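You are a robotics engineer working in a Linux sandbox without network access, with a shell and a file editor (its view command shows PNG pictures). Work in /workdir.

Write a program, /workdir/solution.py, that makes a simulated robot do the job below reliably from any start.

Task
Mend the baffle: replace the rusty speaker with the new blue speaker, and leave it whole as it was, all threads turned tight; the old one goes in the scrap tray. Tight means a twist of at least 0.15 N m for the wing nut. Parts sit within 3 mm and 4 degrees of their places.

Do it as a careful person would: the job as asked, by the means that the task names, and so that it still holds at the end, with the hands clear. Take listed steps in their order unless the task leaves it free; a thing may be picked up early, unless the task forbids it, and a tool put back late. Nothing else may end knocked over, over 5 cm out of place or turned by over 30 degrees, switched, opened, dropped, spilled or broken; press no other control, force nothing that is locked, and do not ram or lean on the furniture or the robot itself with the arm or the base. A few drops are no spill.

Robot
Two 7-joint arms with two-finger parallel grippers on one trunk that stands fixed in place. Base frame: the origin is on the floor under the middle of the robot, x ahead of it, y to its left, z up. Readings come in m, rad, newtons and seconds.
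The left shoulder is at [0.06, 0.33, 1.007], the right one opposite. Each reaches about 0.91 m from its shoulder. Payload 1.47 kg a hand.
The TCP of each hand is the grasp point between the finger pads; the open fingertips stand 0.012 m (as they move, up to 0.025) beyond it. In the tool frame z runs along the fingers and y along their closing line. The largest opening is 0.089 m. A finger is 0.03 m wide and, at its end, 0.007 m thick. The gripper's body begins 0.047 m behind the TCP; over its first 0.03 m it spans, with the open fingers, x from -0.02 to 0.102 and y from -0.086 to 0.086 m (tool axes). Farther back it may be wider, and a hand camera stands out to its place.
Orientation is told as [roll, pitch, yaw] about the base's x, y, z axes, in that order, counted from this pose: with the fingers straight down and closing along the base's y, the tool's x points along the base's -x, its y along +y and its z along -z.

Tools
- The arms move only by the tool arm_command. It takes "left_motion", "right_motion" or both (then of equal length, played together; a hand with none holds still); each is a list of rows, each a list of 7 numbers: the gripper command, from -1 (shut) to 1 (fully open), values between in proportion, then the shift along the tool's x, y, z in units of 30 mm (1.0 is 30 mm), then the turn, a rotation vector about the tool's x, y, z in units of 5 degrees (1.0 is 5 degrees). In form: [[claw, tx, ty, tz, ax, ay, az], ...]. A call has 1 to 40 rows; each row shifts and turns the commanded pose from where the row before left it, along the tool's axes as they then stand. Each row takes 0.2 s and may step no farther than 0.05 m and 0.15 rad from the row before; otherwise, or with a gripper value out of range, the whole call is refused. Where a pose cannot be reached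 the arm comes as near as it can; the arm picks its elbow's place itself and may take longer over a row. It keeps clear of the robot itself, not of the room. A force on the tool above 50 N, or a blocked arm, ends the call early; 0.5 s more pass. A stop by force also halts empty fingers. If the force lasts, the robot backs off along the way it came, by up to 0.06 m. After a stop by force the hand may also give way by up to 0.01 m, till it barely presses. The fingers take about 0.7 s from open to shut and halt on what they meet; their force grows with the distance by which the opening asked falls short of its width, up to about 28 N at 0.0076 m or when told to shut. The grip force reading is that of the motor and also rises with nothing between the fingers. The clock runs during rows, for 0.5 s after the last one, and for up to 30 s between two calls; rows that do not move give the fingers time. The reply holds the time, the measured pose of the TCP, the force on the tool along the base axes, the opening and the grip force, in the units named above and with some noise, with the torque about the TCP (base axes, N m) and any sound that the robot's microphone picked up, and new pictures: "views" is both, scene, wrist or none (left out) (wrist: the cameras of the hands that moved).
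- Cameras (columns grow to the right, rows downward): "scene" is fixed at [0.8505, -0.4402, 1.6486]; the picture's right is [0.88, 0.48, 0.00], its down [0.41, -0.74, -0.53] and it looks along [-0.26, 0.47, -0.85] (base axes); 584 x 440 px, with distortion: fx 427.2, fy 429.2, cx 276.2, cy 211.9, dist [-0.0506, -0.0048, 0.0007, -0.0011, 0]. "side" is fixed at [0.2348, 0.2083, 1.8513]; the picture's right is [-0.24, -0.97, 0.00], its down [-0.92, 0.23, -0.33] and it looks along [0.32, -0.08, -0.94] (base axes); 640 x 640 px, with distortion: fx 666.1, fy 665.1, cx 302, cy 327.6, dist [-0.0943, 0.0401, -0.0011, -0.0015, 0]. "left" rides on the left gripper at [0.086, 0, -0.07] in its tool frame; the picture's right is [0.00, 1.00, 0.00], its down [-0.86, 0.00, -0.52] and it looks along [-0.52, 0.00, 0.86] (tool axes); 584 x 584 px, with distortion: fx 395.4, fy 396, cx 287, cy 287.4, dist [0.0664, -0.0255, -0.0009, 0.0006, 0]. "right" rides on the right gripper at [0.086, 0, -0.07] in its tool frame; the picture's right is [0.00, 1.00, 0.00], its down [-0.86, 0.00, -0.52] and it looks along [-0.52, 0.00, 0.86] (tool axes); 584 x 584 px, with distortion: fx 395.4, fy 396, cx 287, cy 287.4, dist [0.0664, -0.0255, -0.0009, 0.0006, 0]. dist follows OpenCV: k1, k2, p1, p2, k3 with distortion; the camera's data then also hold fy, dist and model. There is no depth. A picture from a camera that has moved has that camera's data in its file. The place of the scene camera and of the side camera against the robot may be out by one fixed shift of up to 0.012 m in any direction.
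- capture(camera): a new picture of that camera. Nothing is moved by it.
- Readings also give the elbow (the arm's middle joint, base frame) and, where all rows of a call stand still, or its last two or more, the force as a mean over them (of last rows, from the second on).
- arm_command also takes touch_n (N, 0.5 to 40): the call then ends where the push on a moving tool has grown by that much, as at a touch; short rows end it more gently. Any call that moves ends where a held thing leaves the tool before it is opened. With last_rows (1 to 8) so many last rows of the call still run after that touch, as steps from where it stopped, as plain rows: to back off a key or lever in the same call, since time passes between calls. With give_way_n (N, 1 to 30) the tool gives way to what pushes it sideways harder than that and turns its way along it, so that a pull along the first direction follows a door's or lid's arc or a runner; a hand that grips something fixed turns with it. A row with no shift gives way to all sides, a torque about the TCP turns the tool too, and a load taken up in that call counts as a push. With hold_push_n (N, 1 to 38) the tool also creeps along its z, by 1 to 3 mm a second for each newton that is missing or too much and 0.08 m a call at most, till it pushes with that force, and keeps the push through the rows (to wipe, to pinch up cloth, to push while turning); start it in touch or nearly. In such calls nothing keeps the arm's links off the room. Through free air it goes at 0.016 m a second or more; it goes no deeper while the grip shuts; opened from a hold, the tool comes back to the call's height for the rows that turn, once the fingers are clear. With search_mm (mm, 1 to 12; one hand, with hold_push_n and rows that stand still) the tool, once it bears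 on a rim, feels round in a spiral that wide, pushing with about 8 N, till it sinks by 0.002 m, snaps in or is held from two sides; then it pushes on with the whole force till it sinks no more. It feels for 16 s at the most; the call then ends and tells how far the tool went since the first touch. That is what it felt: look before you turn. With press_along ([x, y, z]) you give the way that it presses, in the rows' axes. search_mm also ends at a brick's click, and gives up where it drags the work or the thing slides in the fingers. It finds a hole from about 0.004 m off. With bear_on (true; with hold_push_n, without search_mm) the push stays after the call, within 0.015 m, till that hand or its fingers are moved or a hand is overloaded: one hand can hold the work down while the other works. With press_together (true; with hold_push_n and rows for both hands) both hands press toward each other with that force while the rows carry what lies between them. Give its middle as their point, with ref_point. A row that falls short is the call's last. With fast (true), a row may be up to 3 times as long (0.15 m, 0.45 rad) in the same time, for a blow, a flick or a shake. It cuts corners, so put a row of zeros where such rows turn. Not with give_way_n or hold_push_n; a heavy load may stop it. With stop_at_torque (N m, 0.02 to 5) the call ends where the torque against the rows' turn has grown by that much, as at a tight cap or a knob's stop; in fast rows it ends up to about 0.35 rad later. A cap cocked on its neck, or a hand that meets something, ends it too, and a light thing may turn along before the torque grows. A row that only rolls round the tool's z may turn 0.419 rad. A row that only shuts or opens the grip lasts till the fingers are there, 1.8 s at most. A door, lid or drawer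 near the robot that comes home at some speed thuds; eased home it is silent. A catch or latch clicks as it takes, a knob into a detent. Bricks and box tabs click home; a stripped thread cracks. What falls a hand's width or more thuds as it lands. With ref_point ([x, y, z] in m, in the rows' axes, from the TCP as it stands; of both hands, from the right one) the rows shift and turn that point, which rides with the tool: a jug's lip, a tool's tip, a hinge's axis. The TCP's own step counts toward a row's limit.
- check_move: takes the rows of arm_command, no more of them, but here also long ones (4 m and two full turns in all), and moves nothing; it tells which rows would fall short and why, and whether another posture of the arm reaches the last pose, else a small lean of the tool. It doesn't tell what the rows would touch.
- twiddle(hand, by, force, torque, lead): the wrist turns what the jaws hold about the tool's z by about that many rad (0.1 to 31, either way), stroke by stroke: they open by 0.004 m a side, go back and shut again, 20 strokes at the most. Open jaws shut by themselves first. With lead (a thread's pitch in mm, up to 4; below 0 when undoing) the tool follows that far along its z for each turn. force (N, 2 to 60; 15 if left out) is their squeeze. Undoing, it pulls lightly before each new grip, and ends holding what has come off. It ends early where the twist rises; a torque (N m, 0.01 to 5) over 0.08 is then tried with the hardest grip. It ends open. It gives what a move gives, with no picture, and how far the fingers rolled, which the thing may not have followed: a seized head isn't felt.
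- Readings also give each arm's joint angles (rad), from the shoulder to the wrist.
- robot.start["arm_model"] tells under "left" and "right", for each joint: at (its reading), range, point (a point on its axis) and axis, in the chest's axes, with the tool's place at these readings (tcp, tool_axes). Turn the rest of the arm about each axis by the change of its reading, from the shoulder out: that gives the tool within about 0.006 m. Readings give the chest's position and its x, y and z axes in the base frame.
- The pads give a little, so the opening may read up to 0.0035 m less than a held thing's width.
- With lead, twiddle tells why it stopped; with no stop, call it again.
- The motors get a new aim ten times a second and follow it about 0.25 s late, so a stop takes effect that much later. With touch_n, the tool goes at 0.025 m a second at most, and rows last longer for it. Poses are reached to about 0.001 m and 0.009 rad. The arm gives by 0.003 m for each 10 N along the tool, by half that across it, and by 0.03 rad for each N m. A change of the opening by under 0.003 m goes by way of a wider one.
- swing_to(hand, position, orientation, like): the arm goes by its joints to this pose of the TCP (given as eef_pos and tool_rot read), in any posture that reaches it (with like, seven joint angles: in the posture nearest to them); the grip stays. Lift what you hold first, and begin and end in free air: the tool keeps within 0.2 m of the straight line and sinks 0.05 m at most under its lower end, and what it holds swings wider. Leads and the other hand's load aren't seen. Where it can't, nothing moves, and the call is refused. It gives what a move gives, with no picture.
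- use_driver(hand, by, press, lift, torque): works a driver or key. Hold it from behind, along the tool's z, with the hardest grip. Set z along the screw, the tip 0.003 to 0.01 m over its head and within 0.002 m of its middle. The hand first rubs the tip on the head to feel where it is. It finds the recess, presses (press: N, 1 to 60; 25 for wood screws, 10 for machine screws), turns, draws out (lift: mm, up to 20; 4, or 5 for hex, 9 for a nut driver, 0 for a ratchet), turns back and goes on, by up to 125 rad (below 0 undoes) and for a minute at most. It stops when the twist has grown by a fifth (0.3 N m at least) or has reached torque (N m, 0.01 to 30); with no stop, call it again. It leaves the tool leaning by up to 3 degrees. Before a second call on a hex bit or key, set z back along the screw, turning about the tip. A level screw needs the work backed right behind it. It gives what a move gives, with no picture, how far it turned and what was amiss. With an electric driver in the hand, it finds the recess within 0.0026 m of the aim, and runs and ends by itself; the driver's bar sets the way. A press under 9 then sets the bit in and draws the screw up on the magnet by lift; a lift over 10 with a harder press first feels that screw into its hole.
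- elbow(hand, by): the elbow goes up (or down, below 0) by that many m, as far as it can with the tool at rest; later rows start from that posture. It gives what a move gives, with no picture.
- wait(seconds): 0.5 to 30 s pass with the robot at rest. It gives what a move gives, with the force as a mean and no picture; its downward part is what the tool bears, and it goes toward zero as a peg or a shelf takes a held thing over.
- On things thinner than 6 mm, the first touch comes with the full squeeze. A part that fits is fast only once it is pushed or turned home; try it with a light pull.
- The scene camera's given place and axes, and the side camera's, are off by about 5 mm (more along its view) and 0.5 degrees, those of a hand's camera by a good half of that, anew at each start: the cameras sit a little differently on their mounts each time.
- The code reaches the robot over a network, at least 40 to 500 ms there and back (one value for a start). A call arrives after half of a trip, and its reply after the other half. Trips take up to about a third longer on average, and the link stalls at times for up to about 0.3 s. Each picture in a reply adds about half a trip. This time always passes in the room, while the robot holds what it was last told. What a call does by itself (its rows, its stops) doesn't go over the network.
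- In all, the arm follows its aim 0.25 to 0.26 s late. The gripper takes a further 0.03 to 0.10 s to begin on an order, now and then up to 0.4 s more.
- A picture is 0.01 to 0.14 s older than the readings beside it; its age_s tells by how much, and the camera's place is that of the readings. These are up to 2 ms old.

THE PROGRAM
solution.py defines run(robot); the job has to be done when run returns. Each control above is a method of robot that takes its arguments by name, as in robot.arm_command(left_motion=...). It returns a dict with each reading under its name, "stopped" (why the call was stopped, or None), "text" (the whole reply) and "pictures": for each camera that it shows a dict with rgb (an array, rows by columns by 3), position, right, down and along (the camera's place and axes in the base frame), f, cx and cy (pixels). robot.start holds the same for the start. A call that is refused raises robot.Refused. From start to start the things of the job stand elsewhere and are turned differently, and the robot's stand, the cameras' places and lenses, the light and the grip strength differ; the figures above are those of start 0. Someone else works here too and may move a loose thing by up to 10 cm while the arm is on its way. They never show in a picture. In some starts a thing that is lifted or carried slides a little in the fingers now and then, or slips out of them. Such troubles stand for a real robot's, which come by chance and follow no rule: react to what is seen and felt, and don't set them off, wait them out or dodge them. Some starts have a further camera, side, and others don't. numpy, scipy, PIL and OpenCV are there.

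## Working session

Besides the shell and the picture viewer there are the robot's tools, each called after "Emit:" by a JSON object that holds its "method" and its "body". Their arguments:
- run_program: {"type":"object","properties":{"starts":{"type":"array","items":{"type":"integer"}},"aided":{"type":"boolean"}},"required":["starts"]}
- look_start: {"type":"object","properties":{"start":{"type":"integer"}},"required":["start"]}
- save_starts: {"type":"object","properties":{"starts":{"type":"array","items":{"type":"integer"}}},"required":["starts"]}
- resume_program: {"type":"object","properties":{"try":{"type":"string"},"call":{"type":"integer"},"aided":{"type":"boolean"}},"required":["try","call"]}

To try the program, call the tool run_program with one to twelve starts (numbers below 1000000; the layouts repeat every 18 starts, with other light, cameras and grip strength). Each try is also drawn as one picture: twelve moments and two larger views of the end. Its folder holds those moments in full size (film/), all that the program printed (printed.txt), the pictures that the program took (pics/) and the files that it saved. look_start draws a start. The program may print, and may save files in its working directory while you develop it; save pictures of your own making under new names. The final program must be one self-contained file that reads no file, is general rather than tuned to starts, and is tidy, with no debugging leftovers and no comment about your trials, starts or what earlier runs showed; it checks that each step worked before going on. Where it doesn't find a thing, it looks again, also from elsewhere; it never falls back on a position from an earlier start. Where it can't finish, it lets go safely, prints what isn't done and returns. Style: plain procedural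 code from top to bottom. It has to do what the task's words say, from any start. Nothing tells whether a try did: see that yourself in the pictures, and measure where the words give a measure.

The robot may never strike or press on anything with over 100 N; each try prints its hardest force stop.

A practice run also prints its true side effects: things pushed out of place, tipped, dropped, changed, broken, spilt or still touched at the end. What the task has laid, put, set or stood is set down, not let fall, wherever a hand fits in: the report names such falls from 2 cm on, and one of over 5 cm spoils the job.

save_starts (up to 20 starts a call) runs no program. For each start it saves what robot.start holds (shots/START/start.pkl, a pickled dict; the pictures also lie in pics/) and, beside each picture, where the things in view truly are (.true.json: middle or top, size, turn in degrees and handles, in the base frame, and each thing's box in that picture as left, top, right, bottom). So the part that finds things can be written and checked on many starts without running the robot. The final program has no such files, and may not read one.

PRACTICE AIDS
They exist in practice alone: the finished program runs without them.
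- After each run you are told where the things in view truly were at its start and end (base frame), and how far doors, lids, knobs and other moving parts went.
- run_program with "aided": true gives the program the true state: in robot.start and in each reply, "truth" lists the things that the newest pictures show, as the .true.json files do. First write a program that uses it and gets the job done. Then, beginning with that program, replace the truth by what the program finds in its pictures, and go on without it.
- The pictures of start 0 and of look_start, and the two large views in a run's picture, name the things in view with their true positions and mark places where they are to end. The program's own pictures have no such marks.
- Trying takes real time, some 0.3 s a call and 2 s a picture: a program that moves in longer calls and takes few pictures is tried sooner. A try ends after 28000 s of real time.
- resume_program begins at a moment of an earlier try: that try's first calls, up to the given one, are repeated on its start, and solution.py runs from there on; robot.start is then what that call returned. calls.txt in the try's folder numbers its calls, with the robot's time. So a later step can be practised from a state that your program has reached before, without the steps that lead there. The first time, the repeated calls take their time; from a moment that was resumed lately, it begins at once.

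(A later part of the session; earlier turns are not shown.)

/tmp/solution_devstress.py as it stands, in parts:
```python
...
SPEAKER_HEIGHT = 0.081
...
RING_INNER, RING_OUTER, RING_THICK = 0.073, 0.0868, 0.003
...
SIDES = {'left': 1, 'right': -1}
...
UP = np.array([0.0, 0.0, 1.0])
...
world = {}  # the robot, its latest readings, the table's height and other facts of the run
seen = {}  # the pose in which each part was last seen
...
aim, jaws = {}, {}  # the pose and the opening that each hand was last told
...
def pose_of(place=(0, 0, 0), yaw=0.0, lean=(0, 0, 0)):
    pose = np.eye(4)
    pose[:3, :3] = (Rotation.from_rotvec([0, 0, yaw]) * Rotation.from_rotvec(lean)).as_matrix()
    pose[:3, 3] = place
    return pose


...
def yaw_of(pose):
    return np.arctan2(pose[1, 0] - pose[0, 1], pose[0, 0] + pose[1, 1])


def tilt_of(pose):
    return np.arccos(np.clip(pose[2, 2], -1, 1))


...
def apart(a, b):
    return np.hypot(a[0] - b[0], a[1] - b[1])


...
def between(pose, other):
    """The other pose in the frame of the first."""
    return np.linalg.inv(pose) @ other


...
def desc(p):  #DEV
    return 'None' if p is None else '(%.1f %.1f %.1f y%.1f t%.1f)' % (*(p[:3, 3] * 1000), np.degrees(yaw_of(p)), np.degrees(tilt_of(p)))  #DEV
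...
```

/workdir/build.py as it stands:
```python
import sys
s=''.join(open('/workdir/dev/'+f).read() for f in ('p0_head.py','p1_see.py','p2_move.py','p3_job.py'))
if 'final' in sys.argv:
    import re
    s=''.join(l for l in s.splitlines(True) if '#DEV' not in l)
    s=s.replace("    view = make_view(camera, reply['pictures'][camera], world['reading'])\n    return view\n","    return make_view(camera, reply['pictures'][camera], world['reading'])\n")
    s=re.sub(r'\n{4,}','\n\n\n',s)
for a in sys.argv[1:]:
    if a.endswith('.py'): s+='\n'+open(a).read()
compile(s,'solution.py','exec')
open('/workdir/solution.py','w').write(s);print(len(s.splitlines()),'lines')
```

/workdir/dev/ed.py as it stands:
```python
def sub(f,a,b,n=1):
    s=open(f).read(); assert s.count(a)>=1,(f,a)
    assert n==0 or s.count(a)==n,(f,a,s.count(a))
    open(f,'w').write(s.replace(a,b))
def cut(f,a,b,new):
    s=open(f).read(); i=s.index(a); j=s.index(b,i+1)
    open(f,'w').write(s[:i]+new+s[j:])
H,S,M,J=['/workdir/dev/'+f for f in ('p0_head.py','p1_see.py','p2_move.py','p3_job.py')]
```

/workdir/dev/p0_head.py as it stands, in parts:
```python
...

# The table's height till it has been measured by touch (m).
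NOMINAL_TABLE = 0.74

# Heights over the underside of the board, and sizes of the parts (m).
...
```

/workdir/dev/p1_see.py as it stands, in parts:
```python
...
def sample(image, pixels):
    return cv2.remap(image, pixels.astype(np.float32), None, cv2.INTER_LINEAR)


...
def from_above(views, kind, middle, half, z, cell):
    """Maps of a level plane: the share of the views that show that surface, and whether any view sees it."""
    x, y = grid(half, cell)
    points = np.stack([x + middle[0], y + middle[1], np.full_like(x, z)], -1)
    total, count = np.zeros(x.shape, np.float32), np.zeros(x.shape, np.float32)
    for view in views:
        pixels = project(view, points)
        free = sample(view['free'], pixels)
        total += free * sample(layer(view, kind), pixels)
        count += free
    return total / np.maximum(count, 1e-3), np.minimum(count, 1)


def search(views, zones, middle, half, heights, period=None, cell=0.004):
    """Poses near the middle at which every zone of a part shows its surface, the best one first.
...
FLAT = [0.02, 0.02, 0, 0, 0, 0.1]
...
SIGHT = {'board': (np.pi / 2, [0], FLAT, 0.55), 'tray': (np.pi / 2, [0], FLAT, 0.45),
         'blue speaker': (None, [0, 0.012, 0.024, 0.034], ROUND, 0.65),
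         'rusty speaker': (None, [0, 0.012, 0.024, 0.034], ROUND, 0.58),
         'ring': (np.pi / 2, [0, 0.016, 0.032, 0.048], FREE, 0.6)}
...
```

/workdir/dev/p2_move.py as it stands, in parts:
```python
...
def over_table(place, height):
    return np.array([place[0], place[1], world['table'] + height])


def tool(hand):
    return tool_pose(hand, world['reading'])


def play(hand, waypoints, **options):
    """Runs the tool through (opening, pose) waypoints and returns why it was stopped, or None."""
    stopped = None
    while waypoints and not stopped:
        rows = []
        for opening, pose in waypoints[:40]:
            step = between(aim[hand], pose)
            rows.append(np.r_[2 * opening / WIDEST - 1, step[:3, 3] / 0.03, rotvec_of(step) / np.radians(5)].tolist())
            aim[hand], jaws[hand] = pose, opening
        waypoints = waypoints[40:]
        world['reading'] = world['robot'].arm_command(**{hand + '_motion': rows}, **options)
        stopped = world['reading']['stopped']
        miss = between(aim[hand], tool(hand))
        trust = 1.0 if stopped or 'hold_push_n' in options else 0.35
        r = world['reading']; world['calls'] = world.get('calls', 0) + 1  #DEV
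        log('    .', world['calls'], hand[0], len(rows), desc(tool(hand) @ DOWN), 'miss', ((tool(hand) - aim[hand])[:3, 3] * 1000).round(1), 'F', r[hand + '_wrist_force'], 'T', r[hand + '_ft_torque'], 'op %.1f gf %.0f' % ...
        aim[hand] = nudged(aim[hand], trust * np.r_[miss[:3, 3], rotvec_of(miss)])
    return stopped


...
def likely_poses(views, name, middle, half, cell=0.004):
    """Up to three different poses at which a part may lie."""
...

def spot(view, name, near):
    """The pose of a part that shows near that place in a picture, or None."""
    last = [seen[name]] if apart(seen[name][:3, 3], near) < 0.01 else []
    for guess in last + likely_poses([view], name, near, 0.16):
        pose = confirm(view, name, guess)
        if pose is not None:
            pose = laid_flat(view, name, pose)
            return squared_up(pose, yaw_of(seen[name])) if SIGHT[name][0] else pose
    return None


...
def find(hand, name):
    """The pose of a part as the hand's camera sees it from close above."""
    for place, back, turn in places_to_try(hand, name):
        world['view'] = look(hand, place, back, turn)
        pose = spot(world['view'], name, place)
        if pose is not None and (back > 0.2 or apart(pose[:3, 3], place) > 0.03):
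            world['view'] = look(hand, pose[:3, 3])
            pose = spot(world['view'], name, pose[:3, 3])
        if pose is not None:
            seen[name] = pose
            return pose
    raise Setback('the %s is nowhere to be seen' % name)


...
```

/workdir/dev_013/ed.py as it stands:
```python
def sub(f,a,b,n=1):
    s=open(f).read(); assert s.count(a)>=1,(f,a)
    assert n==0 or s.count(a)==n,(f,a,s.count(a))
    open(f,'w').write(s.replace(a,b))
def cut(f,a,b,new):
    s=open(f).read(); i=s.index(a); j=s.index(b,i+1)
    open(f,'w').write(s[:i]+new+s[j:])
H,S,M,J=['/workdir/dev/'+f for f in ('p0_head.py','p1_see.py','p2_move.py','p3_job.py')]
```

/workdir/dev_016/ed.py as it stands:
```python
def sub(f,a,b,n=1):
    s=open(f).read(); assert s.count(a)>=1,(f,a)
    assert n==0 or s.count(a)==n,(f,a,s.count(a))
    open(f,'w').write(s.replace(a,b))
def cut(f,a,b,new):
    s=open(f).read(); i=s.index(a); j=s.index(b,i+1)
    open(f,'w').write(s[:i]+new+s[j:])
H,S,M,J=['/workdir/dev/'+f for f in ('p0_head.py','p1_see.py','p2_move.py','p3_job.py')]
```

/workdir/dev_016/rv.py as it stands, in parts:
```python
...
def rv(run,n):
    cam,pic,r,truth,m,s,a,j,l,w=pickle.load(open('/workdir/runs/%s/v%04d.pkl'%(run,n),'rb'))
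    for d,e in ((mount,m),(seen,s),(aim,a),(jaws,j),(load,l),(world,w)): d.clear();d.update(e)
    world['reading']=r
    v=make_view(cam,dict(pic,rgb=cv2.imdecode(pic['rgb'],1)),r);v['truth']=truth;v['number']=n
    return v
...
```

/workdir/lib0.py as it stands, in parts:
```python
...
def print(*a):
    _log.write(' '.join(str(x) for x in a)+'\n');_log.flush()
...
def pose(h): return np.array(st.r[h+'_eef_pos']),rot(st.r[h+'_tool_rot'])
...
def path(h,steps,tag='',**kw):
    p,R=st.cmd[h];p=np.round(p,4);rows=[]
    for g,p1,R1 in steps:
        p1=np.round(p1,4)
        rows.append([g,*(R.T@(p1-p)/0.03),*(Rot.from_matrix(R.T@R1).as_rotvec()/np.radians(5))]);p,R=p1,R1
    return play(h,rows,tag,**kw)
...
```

```bash
cd /workdir/runs; n=$(grep -n "DROPPED ring" 018_start55/log.txt | tail -1 | cut -d: -f1); sed -n "$n,+110p" 018_start55/log.txt | cut -c1-250
```

```text
 1324 DROPPED ring (0.0 16.2 135.0 y0.0 t0.0)
 1325     . 660 l 1 (500.7 77.0 908.7 y89.6 t1.1) miss [ 0.6  1.3 -0.2] F [0.2, -0.2, -0.1] T [-0.01, 0.0, 0.0] op 0.0 gf 23 j7 2.12
 1325 SETBACK the ring is not in the fingers
 1326     . 661 l 1 (500.7 77.0 908.7 y89.6 t1.1) miss [ 0.4  0.9 -0.1] F [-0.7, -0.3, 0.4] T [-0.03, -0.01, 0.01] op 18.0 gf 0 j7 2.12
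 1326 ===== fit_ring ()
 1329     . 662 l 8 (611.7 44.3 940.9 y-27.3 t0.2) miss [-0.3 -0.7  0.9] F [0.5, -0.4, 0.2] T [-0.01, -0.02, 0.03] op 88.7 gf 0 j7 0.11
 1330   fit board (585.2 58.5 740.0 y-0.3 t0.0) agree 0.84 from (585.4 58.8 740.0 y-0.3 t0.0) [#664 true 586 59 foot 740 y-90.0 t0]
 1333     . 665 l 5 (613.0 64.2 1075.5 y-25.8 t0.1) miss [-0.5  0.3  0.9] F [0.4, 0.0, -0.2] T [0.02, 0.03, 0.02] op 88.7 gf 0 j7 0.08
 1334   fit ring (590.2 75.3 867.3 y-0.6 t7.6) agree 0.14 from (586.4 76.9 874.6 y-0.3 t0.1) [#667 true 585 130 foot 771 y-90.0 t28]
 1334   fit ring (597.9 69.7 861.2 y3.7 t3.3) agree 0.21 from (586.4 76.9 874.6 y-0.3 t0.1) [#667 true 585 130 foot 771 y-90.0 t28]
 1334   fit ring (525.9 154.7 788.9 y-33.4 t10.8) agree 0.10 from (530.4 152.9 788.0 y-25.0 t0.0) [#667 true 585 130 foot 771 y-90.0 t28]
 1334   fit ring (531.1 147.0 818.8 y-35.0 t40.5) agree 0.24 from (530.4 152.9 788.0 y-25.0 t0.0) [#667 true 585 130 foot 771 y-90.0 t28]
 1334   fit ring (455.4 13.9 791.3 y-12.9 t9.2) agree 0.10 from (462.4 12.9 788.0 y-20.0 t0.0) [#667 true 585 130 foot 771 y-90.0 t28]
 1334   fit ring (438.5 17.8 786.3 y-10.2 t16.2) agree 0.18 from (462.4 12.9 788.0 y-20.0 t0.0) [#667 true 585 130 foot 771 y-90.0 t28]
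 1334   fit ring (488.3 155.1 740.6 y-24.1 t7.9) agree 0.16 from (494.4 156.9 740.0 y-20.0 t0.0) [#667 true 585 130 foot 771 y-90.0 t28]
 1334   fit ring (486.2 158.9 692.5 y-3.1 t21.6) agree 0.26 from (494.4 156.9 740.0 y-20.0 t0.0) [#667 true 585 130 foot 771 y-90.0 t28]
 1339     . 668 l 6 (590.0 101.6 1173.4 y45.7 t3.5) miss [-1.8 -2.8 -0.7] F [0.0, 0.2, 0.2] T [-0.01, -0.03, -0.02] op 88.7 gf 0 j7 1.23
 1340   fit ring (590.5 75.4 880.8 y-1.9 t15.8) agree 0.18 from (586.4 76.9 874.6 y-0.3 t0.1) [#670 true 585 130 foot 771 y-90.0 t28]
 1340   fit ring (591.2 71.6 808.3 y-2.2 t9.3) agree 0.46 from (586.4 76.9 874.6 y-0.3 t0.1) [#670 true 585 130 foot 771 y-90.0 t28]
 1340   fit ring (584.0 124.7 809.7 y-0.1 t28.1) agree 0.91 from (582.4 116.9 772.0 y0.0 t0.0) [#670 true 585 130 foot 771 y-90.0 t28]
 1345     . 671 l 6 (611.6 111.1 1008.2 y-21.3 t0.2) miss [-0.4 -2.6 -1.5] F [-0.2, 0.2, 0.1] T [0.01, 0.0, -0.01] op 88.7 gf 0 j7 0.07
 1346   fit ring (572.0 132.7 755.3 y-4.0 t11.6) agree 0.22 from (568.0 128.7 740.0 y0.0 t0.0) [#673 true 585 130 foot 771 y-90.0 t28]
 1346   fit ring (578.8 132.2 776.2 y-2.0 t19.9) agree 0.40 from (568.0 128.7 740.0 y0.0 t0.0) [#673 true 585 130 foot 771 y-90.0 t28]
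 1346   fit ring (534.7 146.5 780.7 y-25.8 t5.9) agree 0.17 from (540.0 144.7 788.0 y-25.0 t0.0) [#673 true 585 130 foot 771 y-90.0 t28]
 1346   fit ring (548.0 141.8 820.0 y-32.1 t9.2) agree 0.16 from (540.0 144.7 788.0 y-25.0 t0.0) [#673 true 585 130 foot 771 y-90.0 t28]
 1346   fit ring (447.6 19.0 790.7 y-31.7 t5.5) agree 0.19 from (448.0 16.7 788.0 y-30.0 t0.0) [#673 true 585 130 foot 771 y-90.0 t28]
 1346   fit ring (421.3 13.5 772.8 y-42.2 t30.1) agree 0.10 from (448.0 16.7 788.0 y-30.0 t0.0) [#673 true 585 130 foot 771 y-90.0 t28]
 1353     . 674 l 15 (597.2 644.0 1079.2 y29.9 t1.1) miss [-2.8  2.4 -0.7] F [0.2, -1.1, -0.1] T [0.01, -0.02, -0.01] op 88.7 gf 0 j7 -0.04
 1357     . 677 l 9 (610.8 328.1 1081.8 y0.2 t0.3) miss [ 0.9 -1.9  1.8] F [-0.2, 0.0, 0.8] T [0.01, 0.0, 0.0] op 88.7 gf 0 j7 0.02
 1362     . 680 l 9 (602.0 16.1 1077.9 y-29.9 t1.4) miss [ 2.  -2.3 -2. ] F [-0.4, -1.0, -0.4] T [0.0, 0.0, 0.03] op 88.7 gf 0 j7 0.09
 1367     . 683 l 14 (368.1 438.0 1070.1 y19.5 t0.2) miss [-1.8 -2.   3.3] F [0.2, 0.4, -0.3] T [0.05, -0.01, 0.01] op 88.7 gf 0 j7 0.06
 1371     . 686 l 6 (197.3 419.5 1039.9 y32.3 t0.3) miss [-2.   1.5 -0.1] F [-0.1, 0.5, 0.5] T [0.0, 0.02, 0.01] op 88.7 gf 0 j7 0.16
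 1373   fit ring (196.7 320.7 772.7 y-43.8 t14.6) agree 0.25 from (193.9 314.0 756.0 y-45.0 t0.0) [#688 true 585 130 foot 771 y-90.0 t28]
 1373   fit ring (196.8 310.1 772.6 y-37.1 t24.1) agree 0.24 from (193.9 314.0 756.0 y-45.0 t0.0) [#688 true 585 130 foot 771 y-90.0 t28]
 1373   fit ring (104.1 450.3 737.0 y10.0 t3.9) agree 0.14 from (109.9 446.0 740.0 y15.0 t0.0) [#688 true 585 130 foot 771 y-90.0 t28]
 1373   fit ring (110.4 455.2 769.8 y5.0 t19.8) agree 0.17 from (109.9 446.0 740.0 y15.0 t0.0) [#688 true 585 130 foot 771 y-90.0 t28]
 1373   fit ring (204.0 396.8 782.5 y-1.9 t1.0) agree 0.08 from (205.9 398.0 788.0 y-5.0 t0.0) [#688 true 585 130 foot 771 y-90.0 t28]
 1373   fit ring (192.1 404.7 759.4 y-0.1 t28.2) agree 0.10 from (205.9 398.0 788.0 y-5.0 t0.0) [#688 true 585 130 foot 771 y-90.0 t28]
 1376     . 689 l 2 (176.5 448.4 1039.0 y45.2 t0.1) miss [-0.6  1.2 -1. ] F [-0.2, -0.9, -0.1] T [-0.01, 0.0, 0.0] op 88.7 gf 0 j7 0.24
 1377   fit ring (182.4 341.3 731.7 y-44.7 t2.2) agree 0.16 from (183.9 342.0 740.0 y-45.0 t0.0) [#691 true 585 130 foot 771 y-90.0 t28]
 1377   fit ring (173.7 340.8 719.2 y-51.0 t14.6) agree 0.26 from (183.9 342.0 740.0 y-45.0 t0.0) [#691 true 585 130 foot 771 y-90.0 t28]
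 1377   fit ring (104.3 450.3 743.5 y31.7 t6.5) agree 0.17 from (103.9 454.0 740.0 y30.0 t0.0) [#691 true 585 130 foot 771 y-90.0 t28]
 1377   fit ring (115.4 448.0 741.6 y37.0 t25.4) agree 0.18 from (103.9 454.0 740.0 y30.0 t0.0) [#691 true 585 130 foot 771 y-90.0 t28]
 1377   fit ring (175.4 404.9 745.5 y-3.6 t11.4) agree 0.13 from (179.9 406.0 772.0 y-5.0 t0.0) [#691 true 585 130 foot 771 y-90.0 t28]
 1377   fit ring (179.8 401.3 744.3 y-3.6 t41.5) agree 0.11 from (179.9 406.0 772.0 y-5.0 t0.0) [#691 true 585 130 foot 771 y-90.0 t28]
 1382     . 692 l 8 (-57.8 420.3 1088.2 y143.1 t0.2) miss [2.3 0.3 0.2] F [-0.1, 0.0, 0.0] T [0.03, 0.02, 0.01] op 88.7 gf 0 j7 0.96
 1383   fit ring (91.7 394.5 749.8 y-1.3 t13.7) agree 0.12 from (95.9 398.0 740.0 y-5.0 t0.0) [#694 true 585 130 foot 771 y-90.0 t28]
 1383   fit ring (81.7 400.9 731.0 y1.5 t36.3) agree 0.24 from (95.9 398.0 740.0 y-5.0 t0.0) [#694 true 585 130 foot 771 y-90.0 t28]
 1383   fit ring (64.4 395.9 776.3 y-4.5 t19.6) agree 0.12 from (59.9 402.0 788.0 y-10.0 t0.0) [#694 true 585 130 foot 771 y-90.0 t28]
 1383   fit ring (38.8 401.6 787.1 y7.4 t29.3) agree 0.15 from (59.9 402.0 788.0 y-10.0 t0.0) [#694 true 585 130 foot 771 y-90.0 t28]
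 1383   fit ring (60.8 471.9 786.4 y14.1 t4.4) agree 0.13 from (59.9 466.0 788.0 y25.0 t0.0) [#694 true 585 130 foot 771 y-90.0 t28]
 1383   fit ring (66.6 462.6 768.5 y1.5 t25.1) agree 0.18 from (59.9 466.0 788.0 y25.0 t0.0) [#694 true 585 130 foot 771 y-90.0 t28]
 1383 SETBACK the ring is nowhere to be seen
 1383 ===== fit_ring ()
 1387     . 695 l 21 (43.0 365.1 1068.4 y117.1 t0.1) miss [-568.8  320.3  128.4] F [-0.8, -0.3, 0.4] T [0.0, -0.04, 0.0] op 88.7 gf 0 j7 0.83 left hand out of reach, approached as far as the arm can: row 4 (row 4: the arm would meet the robot's body;
 1389     . 696 l 40 (51.2 382.6 1065.1 y112.9 t0.1) miss [-531.   321.1  118.4] F [0.1, 0.0, -0.2] T [-0.03, -0.01, -0.01] op 88.7 gf 0 j7 0.80 left hand out of reach, approached as far as the arm can: row 5 (row 5: the arm would meet the robot's bo
 1389 SETBACK row 1 steps farther than a row can; nothing moved
 1389 ===== fit_ring ()
 1390     . 697 l 2 (51.1 382.6 1065.2 y112.9 t0.0) miss [-560.7  337.8  125.2] F [-0.1, 0.1, 0.1] T [0.01, 0.02, 0.03] op 88.7 gf 0 j7 0.80
 1399     . 698 l 40 (148.0 550.9 1030.5 y71.2 t0.3) miss [-434.6  488.5   84. ] F [0.5, -0.1, 0.0] T [-0.03, 0.02, 0.0] op 88.7 gf 0 j7 0.33
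 1399 SETBACK row 1 steps farther than a row can; nothing moved
 1399 ===== fit_ring ()
 1400     . 699 l 2 (147.9 550.6 1030.3 y71.2 t0.3) miss [-463.9  505.8   90.3] F [0.1, -0.1, -0.9] T [0.0, -0.02, 0.03] op 88.7 gf 0 j7 0.33
 1409     . 700 l 40 (336.8 607.6 1006.4 y42.9 t0.3) miss [-245.2  530.3   60.6] F [0.0, -0.1, 0.3] T [0.04, 0.0, -0.03] op 88.7 gf 0 j7 0.05
 1409 SETBACK row 1 steps farther than a row can; nothing moved
 1409 ===== fit_ring ()
 1411     . 701 l 2 (336.5 607.7 1006.1 y42.9 t0.3) miss [-275.3  562.9   66.1] F [0.0, 0.3, -0.1] T [0.01, -0.02, -0.01] op 88.7 gf 0 j7 0.05
 1420     . 702 l 40 (522.0 546.4 985.5 y21.1 t0.1) miss [-79.1 479.7  42.9] F [0.0, 0.7, 0.2] T [0.02, 0.04, 0.0] op 88.7 gf 0 j7 -0.09
 1420 SETBACK row 1 steps farther than a row can; nothing moved
 1420 ===== fit_ring ()
 1421     . 703 l 2 (521.7 546.5 985.6 y21.1 t0.1) miss [-90.1 501.7  45.6] F [0.2, -0.1, -0.2] T [-0.03, -0.02, 0.0] op 88.7 gf 0 j7 -0.09
 1429     . 704 l 37 (639.7 413.2 972.4 y4.3 t0.2) miss [ 27.9 368.4  32.4] F [0.2, -0.4, 0.1] T [0.0, -0.01, -0.01] op 88.7 gf 0 j7 -0.08
 1430   fit board (582.0 55.0 740.0 y-2.6 t0.0) agree 0.25 from (585.2 58.5 740.0 y-0.3 t0.0) [#706 true 586 59 foot 740 y-90.0 t0]
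 1430   fit board (582.0 55.0 740.0 y-2.6 t0.0) agree 0.25 from (585.2 58.5 740.0 y-0.3 t0.0) [#706 true 586 59 foot 740 y-90.0 t0]
 1430   fit board (589.2 218.5 740.0 y-2.5 t0.0) agree 0.06 from (589.2 218.5 740.0 y-5.0 t0.0) [#706 true 586 59 foot 740 y-90.0 t0]
 1430   fit board (633.9 218.3 740.0 y-0.3 t0.0) agree 0.20 from (589.2 218.5 740.0 y-5.0 t0.0) [#706 true 586 59 foot 740 y-90.0 t0]
 1430   fit board (556.7 208.6 740.0 y-40.3 t0.0) agree 0.03 from (585.2 186.5 740.0 y-45.0 t0.0) [#706 true 586 59 foot 740 y-90.0 t0]
 1430   fit board (602.1 181.8 740.0 y-15.8 t0.0) agree 0.06 from (585.2 186.5 740.0 y-45.0 t0.0) [#706 true 586 59 foot 740 y-90.0 t0]
 1430   fit board (428.2 224.6 740.0 y-28.8 t0.0) agree 0.03 from (425.2 218.5 740.0 y-30.0 t0.0) [#706 true 586 59 foot 740 y-90.0 t0]
 1430   fit board (436.5 249.1 740.0 y8.7 t0.0) agree 0.26 from (425.2 218.5 740.0 y-30.0 t0.0) [#706 true 586 59 foot 740 y-90.0 t0]
 1434     . 707 l 5 (660.3 316.1 1060.6 y64.5 t0.1) miss [ 52.6 237.7  20.6] F [0.4, -0.4, 0.4] T [0.02, -0.01, 0.0] op 88.7 gf 0 j7 1.11
 1438     . 708 l 19 (661.8 233.0 1053.6 y57.4 t0.1) miss [ 54.1 154.6  13.6] F [-1.2, 0.1, 0.4] T [0.04, 0.01, 0.01] op 88.7 gf 0 j7 1.14
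 1439   fit board (586.0 58.4 740.0 y-0.2 t0.0) agree 0.75 from (585.2 58.5 740.0 y-0.3 t0.0) [#710 true 586 59 foot 740 y-90.0 t0]
 1442     . 711 l 6 (662.0 141.4 948.9 y-18.8 t0.1) miss [49.4 96.7  8.9] F [-0.3, -0.1, 0.1] T [0.02, 0.03, 0.01] op 88.7 gf 0 j7 0.02
 1445     . 712 l 9 (647.0 109.5 946.9 y-21.6 t0.2) miss [34.4 64.8  6.9] F [-0.5, -0.1, 0.0] T [0.01, -0.01, 0.01] op 88.7 gf 0 j7 0.04
 1446   fit board (585.7 58.6 740.0 y-0.3 t0.0) agree 0.77 from (585.2 58.5 740.0 y-0.3 t0.0) [#714 true 586 59 foot 740 y-90.0 t0]
 1449     . 715 l 5 (636.1 104.0 1078.9 y-22.1 t0.1) miss [22.6 40.1  4.3] F [0.3, 0.2, -0.1] T [0.02, -0.03, -0.01] op 88.7 gf 0 j7 0.03
 1450   fit ring (587.1 76.1 871.5 y1.9 t3.5) agree 0.12 from (586.4 76.9 874.6 y-0.3 t0.1) [#717 true 585 130 foot 771 y-90.0 t28]
 1450   fit ring (596.5 89.6 875.8 y0.6 t23.6) agree 0.17 from (586.4 76.9 874.6 y-0.3 t0.1) [#717 true 585 130 foot 771 y-90.0 t28]
 1450   fit ring (563.0 133.9 745.4 y1.2 t14.0) agree 0.34 from (562.4 128.9 740.0 y0.0 t0.0) [#717 true 585 130 foot 771 y-90.0 t28]
 1450   fit ring (584.0 125.0 811.0 y-0.0 t28.3) agree 0.88 from (562.4 128.9 740.0 y0.0 t0.0) [#717 true 585 130 foot 771 y-90.0 t28]
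 1454     . 718 l 3 (624.6 140.5 1013.5 y-19.3 t0.1) miss [12.6 26.4  2.5] F [0.2, -0.4, 0.5] T [0.02, -0.02, 0.01] op 88.7 gf 0 j7 0.03
 1455   fit ring (584.0 125.0 811.6 y-0.1 t28.3) agree 0.89 from (572.0 121.0 772.0 y-5.0 t0.0) [#720 true 585 130 foot 771 y-90.0 t28]
 1461     . 721 l 12 (506.7 179.0 888.4 y91.6 t28.3) miss [ 8.  12.6  0.1] F [-0.6, 0.2, 0.0] T [0.0, -0.02, 0.0] op 21.6 gf 0 j7 1.28
 1462   fit ring (584.7 124.2 812.0 y-0.1 t28.3) agree 0.97 from (584.0 125.0 811.6 y-0.1 t28.3) [#723 true 585 130 foot 771 y-90.0 t28]
 1466     . 724 l 13 (505.1 149.2 841.4 y91.0 t28.3) miss [5.8 9.5 1.2] F [-0.5, 0.6, 0.3] T [0.0, 0.03, 0.0] op 21.6 gf 0 j7 1.23
 1468     . 725 l 1 (505.0 149.4 841.4 y91.1 t28.3) miss [3.7 6.4 0.8] F [0.4, -0.3, -0.3] T [0.03, 0.03, 0.02] op 3.1 gf 25 j7 1.23
 1471     . 726 l 14 (505.0 149.0 865.4 y91.0 t28.4) miss [ 2.4  3.8 -0.5] F [0.5, 0.9, -1.3] T [0.02, 0.17, -0.04] op 3.1 gf 25 j7 1.28
 1473     . 727 l 5 (505.1 148.7 903.6 y91.0 t28.4) miss [ 1.6  2.1 -0.1] F [0.3, 0.0, -2.1] T [-0.01, 0.14, -0.03] op 3.1 gf 26 j7 1.35
 1474   fit ring (590.3 124.4 871.5 y0.9 t28.5) agree 0.88 from (584.8 123.2 873.9 y-0.2 t28.4) [#729 true 591 130 foot 827 y-89.0 t29]
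 1474   hold changed by [ 5.5  2.2 -1.5] [-0.   1.4  1.4]
 1478     . 730 l 11 (500.5 70.0 912.3 y89.6 t2.2) miss [0.9 3.  0.3] F [0.1, -0.2, -1.8] T [0.01, 0.18, 0.02] op 3.1 gf 25 j7 2.13
 1479   fit ring (586.3 61.5 875.5 y-0.5 t0.7) agree 1.00 from (587.0 62.2 876.2 y-0.1 t0.4) [#732 true 587 62 foot 875 y-90.0 t0]
 1479   hold changed by [-0.6 -0.7 -0.7] [-0.7  0.8 -0.3]
 1484     . 733 l 17 (500.0 68.9 833.0 y89.6 t2.6) miss [ 0.4  2.1 -0.5] F [-0.4, 0.1, -1.9] T [0.03, 0.15, -0.01] op 3.1 gf 26 j7 2.18
 1485   fit ring (586.2 61.0 796.5 y-0.3 t0.4) agree 0.82 from (585.9 60.5 796.3 y-0.5 t0.2) [#735 true 586 61 foot 796 y-90.0 t0]
 1485   hold changed by [0.3 0.5 0.2] [ 0.3 -0.3  0.2]
 1487     . 736 l 2 (500.0 68.8 830.2 y89.6 t2.6) miss [0.4 2.1 0.4] F [-0.1, 0.3, -1.9] T [0.01, 0.16, 0.02] op 3.1 gf 25 j7 2.18
 1490     . 737 l 24 (500.2 67.2 820.6 y89.6 t2.2) miss [ 0.5 -0.3 17.7] F [-1.9, -2.0, -1.6] T [-0.06, 0.2, 0.0] op 3.1 gf 25 j7 2.18 stopped in row 11 (left hand): the force on the tool changed by as much as was asked; the commanded pose now l
 1510     . 738 l 3 (494.8 69.3 808.2 y88.8 t3.3) miss [ -5.4   2.1 -12.4] F [-1.3, -6.0, 1.3] T [-0.04, 0.18, 0.1] op 3.1 gf 26 j7 2.19 the left tool went since the first touch: [-0.0051, 0.0022, -0.0002]
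 1512   fit ring (580.9 60.3 772.8 y-1.2 t0.2) agree 0.86 from (581.5 60.3 772.7 y-1.1 t1.0) [#740 true 582 61 foot 772 y-91.0 t1]
```

```bash
cd /workdir/runs; n=$(grep -n "DROPPED rusty" 018_start66/log.txt | head -1 | cut -d: -f1); sed -n "$n,+60p" 018_start66/log.txt | cut -c1-200
```

```text
  821 DROPPED rusty speaker (-0.0 -130.0 60.0 y0.0 t0.4)
  822     . 362 r 1 (619.8 -36.4 881.6 y39.0 t0.3) miss [-0.1  0.7  5.5] F [-2.3, 0.0, 7.0] T [0.06, -0.06, 0.03] op 0.0 gf 22 j7 -0.02
  824     . 363 r 1 (619.6 -36.9 882.9 y39.0 t0.3) miss [-0.2 -0.   4.9] F [-1.3, -0.8, 3.6] T [-0.04, 0.0, -0.01] op 18.3 gf 0 j7 -0.02
  825     . 364 r 2 (619.7 -36.9 882.9 y38.9 t0.4) miss [-0.1 -0.  -2.1] F [0.2, -1.1, 2.4] T [-0.02, -0.04, 0.0] op 18.3 gf 0 j7 -0.02
  825 ===== shove ('rusty speaker', <function run.<locals>.<lambda> at 0x7f3a33803c40>)
  829     . 365 r 14 (371.1 -439.0 1065.7 y-19.8 t0.3) miss [ 1.   1.  -1.3] F [-0.6, 0.8, 0.8] T [-0.02, -0.03, 0.0] op 88.8 gf 0 j7 -0.01
  833     . 366 l 15 (630.1 -44.1 1002.9 y-33.0 t5.5) miss [ 1.6 -2.1 -1.8] F [-0.6, -0.8, 0.5] T [-0.01, 0.0, 0.01] op 88.7 gf 0 j7 0.01
  834   fit rusty speaker (623.2 -35.7 790.1 y17.6 t9.8) agree 0.09 from (620.1 -36.5 805.7 y17.6 t0.6) [#368 true 641 -65 foot 735 y-64.0 t22]
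  834   fit rusty speaker (616.4 -36.9 751.1 y17.5 t12.4) agree 0.36 from (620.1 -36.5 805.7 y17.6 t0.6) [#368 true 641 -65 foot 735 y-64.0 t22]
  834   fit rusty speaker (638.8 -73.4 757.3 y0.0 t5.1) agree 0.37 from (640.1 -76.5 740.0 y0.0 t0.0) [#368 true 641 -65 foot 735 y-64.0 t22]
  834   fit rusty speaker (642.8 -72.1 758.4 y0.0 t4.4) agree 0.31 from (640.1 -76.5 740.0 y0.0 t0.0) [#368 true 641 -65 foot 735 y-64.0 t22]
  834   fit rusty speaker (565.9 -43.0 768.8 y0.0 t2.6) agree 0.21 from (564.1 -48.5 774.0 y0.0 t0.0) [#368 true 641 -65 foot 735 y-64.0 t22]
  834   fit rusty speaker (587.2 -44.8 802.4 y0.0 t4.3) agree 0.20 from (564.1 -48.5 774.0 y0.0 t0.0) [#368 true 641 -65 foot 735 y-64.0 t22]
  834   fit rusty speaker (701.8 -0.6 750.7 y0.0 t3.3) agree 0.11 from (704.1 -0.5 764.0 y0.0 t0.0) [#368 true 641 -65 foot 735 y-64.0 t22]
  834   fit rusty speaker (682.3 6.3 732.8 y0.0 t19.7) agree 0.18 from (704.1 -0.5 764.0 y0.0 t0.0) [#368 true 641 -65 foot 735 y-64.0 t22]
  838     . 369 l 7 (607.5 2.6 1102.8 y38.0 t8.1) miss [-1.1  0.2  0.1] F [-0.3, -0.6, -0.4] T [0.01, -0.01, 0.0] op 88.7 gf 0 j7 1.16
  839   fit rusty speaker (630.3 -22.1 816.3 y17.6 t8.4) agree 0.20 from (620.1 -36.5 805.7 y17.6 t0.6) [#371 true 641 -65 foot 735 y-64.0 t22]
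  839   fit rusty speaker (627.3 -45.6 767.6 y17.5 t18.5) agree 0.24 from (620.1 -36.5 805.7 y17.6 t0.6) [#371 true 641 -65 foot 735 y-64.0 t22]
  839   fit rusty speaker (639.4 -89.4 730.6 y0.0 t3.5) agree 0.24 from (644.1 -88.5 740.0 y0.0 t0.0) [#371 true 641 -65 foot 735 y-64.0 t22]
  839   fit rusty speaker (636.6 -50.6 768.9 y0.0 t21.5) agree 0.92 from (644.1 -88.5 740.0 y0.0 t0.0) [#371 true 641 -65 foot 735 y-64.0 t22]
  843     . 372 l 7 (640.9 -53.7 967.3 y-33.4 t6.8) miss [-0.8  0.3 -0.2] F [-0.4, -0.5, -0.2] T [-0.02, -0.01, -0.05] op 88.7 gf 0 j7 -0.00
  844   fit rusty speaker (641.4 -71.6 761.3 y0.0 t4.9) agree 0.28 from (644.6 -78.6 764.0 y0.0 t0.0) [#374 true 641 -65 foot 735 y-64.0 t22]
  844   fit rusty speaker (641.5 -71.2 762.8 y0.0 t5.3) agree 0.31 from (644.6 -78.6 764.0 y0.0 t0.0) [#374 true 641 -65 foot 735 y-64.0 t22]
  844   fit rusty speaker (558.0 -40.9 755.0 y0.0 t5.0) agree 0.16 from (568.6 -50.6 764.0 y0.0 t0.0) [#374 true 641 -65 foot 735 y-64.0 t22]
  844   fit rusty speaker (585.1 -45.7 791.0 y0.0 t4.1) agree 0.22 from (568.6 -50.6 764.0 y0.0 t0.0) [#374 true 641 -65 foot 735 y-64.0 t22]
  844   fit rusty speaker (692.2 12.5 718.6 y0.0 t13.4) agree 0.10 from (708.6 1.4 740.0 y0.0 t0.0) [#374 true 641 -65 foot 735 y-64.0 t22]
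  844   fit rusty speaker (685.1 20.2 705.3 y0.0 t19.3) agree 0.20 from (708.6 1.4 740.0 y0.0 t0.0) [#374 true 641 -65 foot 735 y-64.0 t22]
  850     . 375 l 19 (601.4 642.8 1079.9 y29.6 t1.2) miss [ 1.1  1.2 -0. ] F [-0.3, 0.4, -0.5] T [0.0, -0.04, 0.03] op 88.7 gf 0 j7 -0.11
  855     . 378 l 9 (610.6 329.1 1081.1 y0.0 t0.4) miss [ 0.4 -0.9  1.1] F [1.0, -0.5, 0.4] T [0.02, 0.01, 0.01] op 88.7 gf 0 j7 -0.04
  859     . 381 l 9 (602.0 18.5 1080.1 y-30.0 t1.2) miss [1.7 0.1 0.2] F [0.0, -0.4, -0.5] T [-0.01, 0.0, -0.04] op 88.7 gf 0 j7 -0.01
  865     . 384 l 14 (369.5 441.0 1068.0 y19.6 t0.1) miss [-0.7  1.   1. ] F [0.0, -0.1, 1.1] T [0.0, 0.05, 0.0] op 88.7 gf 0 j7 0.21
  871     . 387 l 16 (624.8 -61.1 1058.2 y-34.7 t11.5) miss [0.9 0.  0.2] F [0.6, -0.7, -0.6] T [0.0, -0.03, 0.01] op 88.7 gf 0 j7 0.00
  872   fit rusty speaker (642.6 -71.8 758.0 y0.0 t4.6) agree 0.54 from (644.2 -78.0 752.0 y0.0 t0.0) [#389 true 641 -65 foot 735 y-64.0 t22]
  872   fit rusty speaker (636.8 -50.5 769.7 y0.0 t21.5) agree 0.98 from (644.2 -78.0 752.0 y0.0 t0.0) [#389 true 641 -65 foot 735 y-64.0 t22]
  875     . 390 l 4 (641.4 -52.0 968.1 y-33.6 t6.6) miss [-0.5  1.8 -0.2] F [1.4, 0.0, 0.7] T [-0.02, 0.02, -0.04] op 88.7 gf 0 j7 0.00
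  876   fit rusty speaker (641.7 -71.7 761.5 y0.0 t5.1) agree 0.29 from (644.8 -78.5 764.0 y0.0 t0.0) [#392 true 641 -65 foot 735 y-64.0 t22]
  876   fit rusty speaker (641.7 -71.5 761.6 y0.0 t5.2) agree 0.31 from (644.8 -78.5 764.0 y0.0 t0.0) [#392 true 641 -65 foot 735 y-64.0 t22]
  876   fit rusty speaker (559.8 -41.4 756.9 y0.0 t4.7) agree 0.16 from (568.8 -50.5 764.0 y0.0 t0.0) [#392 true 641 -65 foot 735 y-64.0 t22]
  876   fit rusty speaker (584.8 -45.8 790.3 y0.0 t3.7) agree 0.22 from (568.8 -50.5 764.0 y0.0 t0.0) [#392 true 641 -65 foot 735 y-64.0 t22]
  876   fit rusty speaker (699.1 7.5 731.4 y0.0 t4.8) agree 0.16 from (704.8 -2.5 752.0 y0.0 t0.0) [#392 true 641 -65 foot 735 y-64.0 t22]
  876   fit rusty speaker (682.5 10.5 727.4 y0.0 t20.1) agree 0.15 from (704.8 -2.5 752.0 y0.0 t0.0) [#392 true 641 -65 foot 735 y-64.0 t22]
  879     . 393 l 4 (561.6 -55.0 1040.1 y-37.2 t0.2) miss [-2.5 -0.8  0.1] F [0.3, 0.2, 0.2] T [0.01, -0.01, 0.02] op 88.7 gf 0 j7 0.02
  880   fit rusty speaker (645.8 -71.2 759.5 y0.0 t4.8) agree 0.54 from (648.2 -76.0 752.0 y0.0 t0.0) [#395 true 641 -65 foot 735 y-64.0 t22]
  880   fit rusty speaker (636.7 -50.2 769.4 y0.0 t21.6) agree 0.98 from (648.2 -76.0 752.0 y0.0 t0.0) [#395 true 641 -65 foot 735 y-64.0 t22]
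  883     . 396 l 4 (642.3 -55.3 967.4 y-33.5 t6.7) miss [ 0.6 -1.7 -0.6] F [0.5, -0.5, -1.4] T [0.0, -0.01, 0.01] op 88.7 gf 0 j7 0.01
  884   fit rusty speaker (641.4 -71.4 762.3 y0.0 t5.2) agree 0.27 from (644.7 -78.2 764.0 y0.0 t0.0) [#398 true 641 -65 foot 735 y-64.0 t22]
  884   fit rusty speaker (641.3 -71.2 762.5 y0.0 t5.4) agree 0.28 from (644.7 -78.2 764.0 y0.0 t0.0) [#398 true 641 -65 foot 735 y-64.0 t22]
  884   fit rusty speaker (551.2 -47.2 742.8 y0.0 t1.9) agree 0.20 from (560.7 -50.2 752.0 y0.0 t0.0) [#398 true 641 -65 foot 735 y-64.0 t22]
  884   fit rusty speaker (553.4 -45.7 746.5 y0.0 t2.2) agree 0.18 from (560.7 -50.2 752.0 y0.0 t0.0) [#398 true 641 -65 foot 735 y-64.0 t22]
  884   fit rusty speaker (695.3 8.4 725.4 y0.0 t10.6) agree 0.12 from (708.7 1.8 740.0 y0.0 t0.0) [#398 true 641 -65 foot 735 y-64.0 t22]
  884   fit rusty speaker (684.4 19.3 708.5 y0.0 t19.6) agree 0.20 from (708.7 1.8 740.0 y0.0 t0.0) [#398 true 641 -65 foot 735 y-64.0 t22]
  888     . 399 l 5 (599.1 -10.5 1072.9 y-32.3 t2.5) miss [ 1.7 -0.9 -0.9] F [-1.2, 0.8, 0.6] T [-0.04, -0.03, -0.02] op 88.7 gf 0 j7 0.01
  889   fit rusty speaker (643.0 -77.4 748.5 y0.0 t2.0) agree 0.25 from (642.2 -80.0 740.0 y0.0 t0.0) [#401 true 641 -65 foot 735 y-64.0 t22]
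  889   fit rusty speaker (636.9 -50.6 769.2 y0.0 t21.5) agree 0.99 from (642.2 -80.0 740.0 y0.0 t0.0) [#401 true 641 -65 foot 735 y-64.0 t22]
  892     . 402 l 5 (642.3 -51.7 968.9 y-33.3 t6.6) miss [0.3 2.2 1.2] F [0.2, -1.1, -0.4] T [0.03, 0.03, -0.05] op 88.7 gf 0 j7 0.01
  893   fit rusty speaker (641.4 -71.4 761.9 y0.0 t5.3) agree 0.27 from (644.9 -78.6 764.0 y0.0 t0.0) [#404 true 641 -65 foot 735 y-64.0 t22]
  893   fit rusty speaker (641.6 -71.2 762.4 y0.0 t5.4) agree 0.26 from (644.9 -78.6 764.0 y0.0 t0.0) [#404 true 641 -65 foot 735 y-64.0 t22]
  893   fit rusty speaker (550.7 -47.0 741.9 y0.0 t2.0) agree 0.18 from (552.9 -46.6 740.0 y0.0 t0.0) [#404 true 641 -65 foot 735 y-64.0 t22]
  893   fit rusty speaker (554.9 -40.8 750.6 y0.0 t4.9) agree 0.18 from (552.9 -46.6 740.0 y0.0 t0.0) [#404 true 641 -65 foot 735 y-64.0 t22]
  893   fit rusty speaker (701.2 0.0 748.5 y0.0 t1.7) agree 0.12 from (704.9 -6.6 764.0 y0.0 t0.0) [#404 true 641 -65 foot 735 y-64.0 t22]
  893   fit rusty speaker (681.6 7.2 734.9 y0.0 t20.6) agree 0.14 from (704.9 -6.6 764.0 y0.0 t0.0) [#404 true 641 -65 foot 735 y-64.0 t22]
```

```bash
cd /workdir; cat > /tmp/tilt_eval.py <<'EOF'
import sys,glob,re,time
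sys.path.insert(0,'/workdir/dev')
exec(open('/workdir/dev/rv.py').read().split("if __name__")[0])
def log(*w): pass
cases=[]
for d in sorted(glob.glob('/workdir/runs/01[3478]_*')):
    run=d.split('/')[-1]; got=set()
    for l in open(d+'/log.txt'):
        m=re.search(r'fit (ring|rusty speaker|blue speaker) .*\[#(\d+) true (-?\d+) (-?\d+) foot (\d+) y(\S+) t(\d+)',l)
        if m and 7<int(m[7])<60 and int(m[5])<785 and (m[2],m[1]) not in got:
            got.add((m[2],m[1])); cases.append((run,int(m[2]),m[1],int(m[3])/1000,int(m[4])/1000,int(m[7])))
print(len(cases))
from collections import Counter
res=Counter(); per=Counter(); t0=time.time()
for run,n,name,x,y,t in cases:
    if per[run,name,round(x*100),round(y*100)]>=3: continue
    v=rv(run,n)
    if load or v['name'] not in SIDES: continue
    r=world['reading']; h=v['name']
    if r[h+'_eef_pos'][2]<0.93 or apart(r[h+'_eef_pos'],(x,y))>0.1: continue
    per[run,name,round(x*100),round(y*100)]+=1
    seen[name]=pose_of([0,0,0])
    p=spot(v,name,np.array([x,y,0.76]))
    ok=p is not None and abs(np.degrees(tilt_of(p))-t)<3
    res[name,'ok' if ok else 'none' if p is None else 'WRONG']+=1
    if not ok: print(run,n,name,t,desc(p))
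print(sorted(res.items()),time.time()-t0)
EOF
python /tmp/tilt_eval.py
```

```text
435
017_start57 373 rusty speaker 19 None
017_start59 665 ring 22 None
018_start55 667 ring 28 None
018_start55 673 ring 28 None
018_start66 368 rusty speaker 22 None
018_start66 374 rusty speaker 22 None
[(('blue speaker', 'ok'), 52), (('ring', 'none'), 3), (('ring', 'ok'), 71), (('rusty speaker', 'none'), 3), (('rusty speaker', 'ok'), 50)] 168.92886590957642
```

```bash
cd /workdir/runs; cat 014_*/log.txt 018_start{70,71,58,62}/log.txt | python3 -c "
import sys,re
import numpy as np
a=[]
for l in sys.stdin:
    m=re.search(r'miss \[(.*?)\]',l)
    if m and 'stopped' not in l and 'first touch' not in l:
        a.append((np.linalg.norm([float(x) for x in m[1].split()]),l[:260]))
a.sort(reverse=True)
print(len(a))
for x in a[:8]: print(round(x[0],1),x[1].strip())
"; grep -c "out of reach" 014_*/log.txt
```

```text
10163
9.5 1680     . 877 l 5 (536.7 17.9 884.0 y-28.8 t0.1) miss [-0.1 -9.5 -0.9] F [0.3, 0.3, 0.6] T [-0.01, -0.03, -0.04] op 35.9 gf 0 j7 0.18
8.2 973     . 509 l 1 (638.5 294.1 881.9 y1.7 t0.2) miss [2.1 1.3 7.8] F [-0.6, 2.8, 12.5] T [0.09, 0.04, 0.0] op 0.2 gf 22 j7 0.09
8.0 1676     . 874 l 4 (628.1 79.2 940.4 y-17.6 t0.3) miss [-6.  -5.3  0.5] F [0.5, -0.3, -0.8] T [-0.01, 0.02, -0.03] op 88.5 gf 0 j7 0.19
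7.9 727     . 326 l 10 (650.9 183.4 936.0 y-13.3 t0.3) miss [-0.1 -6.8 -4. ] F [0.1, -0.3, -0.1] T [0.01, 0.0, 0.0] op 88.7 gf 0 j7 0.07
7.2 644     . 297 r 9 (608.2 148.5 960.9 y40.6 t13.6) miss [-4.1  5.2  2.9] F [0.0, -0.4, -0.3] T [-0.01, -0.02, 0.02] op 88.8 gf 0 j7 0.17
6.6 2022     . 1219 r 14 (372.7 -442.7 1072.2 y-19.7 t0.3) miss [ 2.8 -2.8  5.3] F [0.5, -0.2, -0.1] T [-0.01, -0.01, 0.02] op 88.9 gf 0 j7 -0.07
6.5 640     . 301 l 15 (585.6 8.5 933.6 y-31.5 t0.4) miss [-1.1 -1.2 -6.3] F [-0.1, 0.3, -0.2] T [-0.02, 0.0, 0.0] op 88.6 gf 0 j7 0.05
6.1 2007     . 1122 l 26 (693.7 62.1 836.9 y-25.4 t0.8) miss [-3.7  4.1 -2.6] F [-7.0, 3.7, 0.0] T [-0.24, 0.32, -0.05] op 50.8 gf 27 j7 0.06
014_start108/log.txt:0
014_start109/log.txt:0
014_start110/log.txt:0
014_start111/log.txt:0
014_start112/log.txt:0
014_start113/log.txt:0
014_start114/log.txt:0
014_start115/log.txt:0
014_start116/log.txt:0
014_start117/log.txt:0
014_start118/log.txt:0
014_start119/log.txt:0
```

```bash
cd /workdir; cat > /tmp/e2.py <<'EOF'
exec(open('/workdir/dev/ed.py').read())
sub(H, """# The table's height till it has been measured by touch (m).
NOMINAL_TABLE = 0.74
""", """# The table's height till it has been measured by touch, and the least x at which a part is looked for (m).
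NOMINAL_TABLE, NEAREST = 0.74, 0.3
""")
sub(S, """        free = sample(view['free'], pixels)
        total""", """        free = sample(view['free'], pixels) * (points[..., 0] > NEAREST)
        total""")
sub(M, """        miss = between(aim[hand], tool(hand))
        trust""", """        miss = between(aim[hand], tool(hand))
        if not stopped and np.linalg.norm(miss[:3, 3]) > 0.025:
            stopped = 'out of reach'
        trust""")
sub(M, """def spot(view, name, near):
    \"\"\"The pose of a part that shows near that place in a picture, or None.\"\"\"
    last = [seen[name]] if apart(seen[name][:3, 3], near) < 0.01 else []
    for guess in last + likely_poses([view], name, near, 0.16):
""", """def guesses_for(view, name, near):
    \"\"\"Poses that a part may have: as last seen, lying level, or tipped on the edge of something.\"\"\"
    if apart(seen[name][:3, 3], near) < 0.01:
        yield seen[name]
    level = likely_poses([view], name, near, 0.16)
    yield from level
    if SIGHT[name][2] is not FLAT:
        pivot = pose_of(UP * (RING_THICK if name == 'ring' else SPEAKER_HEIGHT))
        for lean in ((0.35, 0, 0), (-0.35, 0, 0), (0, 0.35, 0), (0, -0.35, 0)):
            yield pose_of(over_table(level[0][:3, 3], 0.03), yaw_of(level[0])) @ pivot @ pose_of(lean=lean) @ np.linalg.inv(pivot)


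def spot(view, name, near):
    \"\"\"The pose of a part that shows near that place in a picture, or None.\"\"\"
    for guess in guesses_for(view, name, near):
""")
sub(M, """        if pose is not None and (back > 0.2 or apart(pose[:3, 3], place) > 0.03):
            world['view']""", """        if pose is not None and (back > 0.2 or apart(pose[:3, 3], place) > 0.03):
            seen[name] = pose
            world['view']""")
EOF
python /tmp/e2.py; python /tmp/tilt_eval.py
```

```text
435
017_start59 665 ring 22 None
018_start55 667 ring 28 None
[(('blue speaker', 'ok'), 52), (('ring', 'none'), 2), (('ring', 'ok'), 72), (('rusty speaker', 'ok'), 53)] 155.786386013031
```

```bash
cd /workdir; sed -i 's/if SIGHT\[name\]\[2\] is not FLAT:/if SIGHT[name][2] != FLAT:/' dev/p2_move.py; python build.py dev/x_lane.py
```

```text
1448 lines
```

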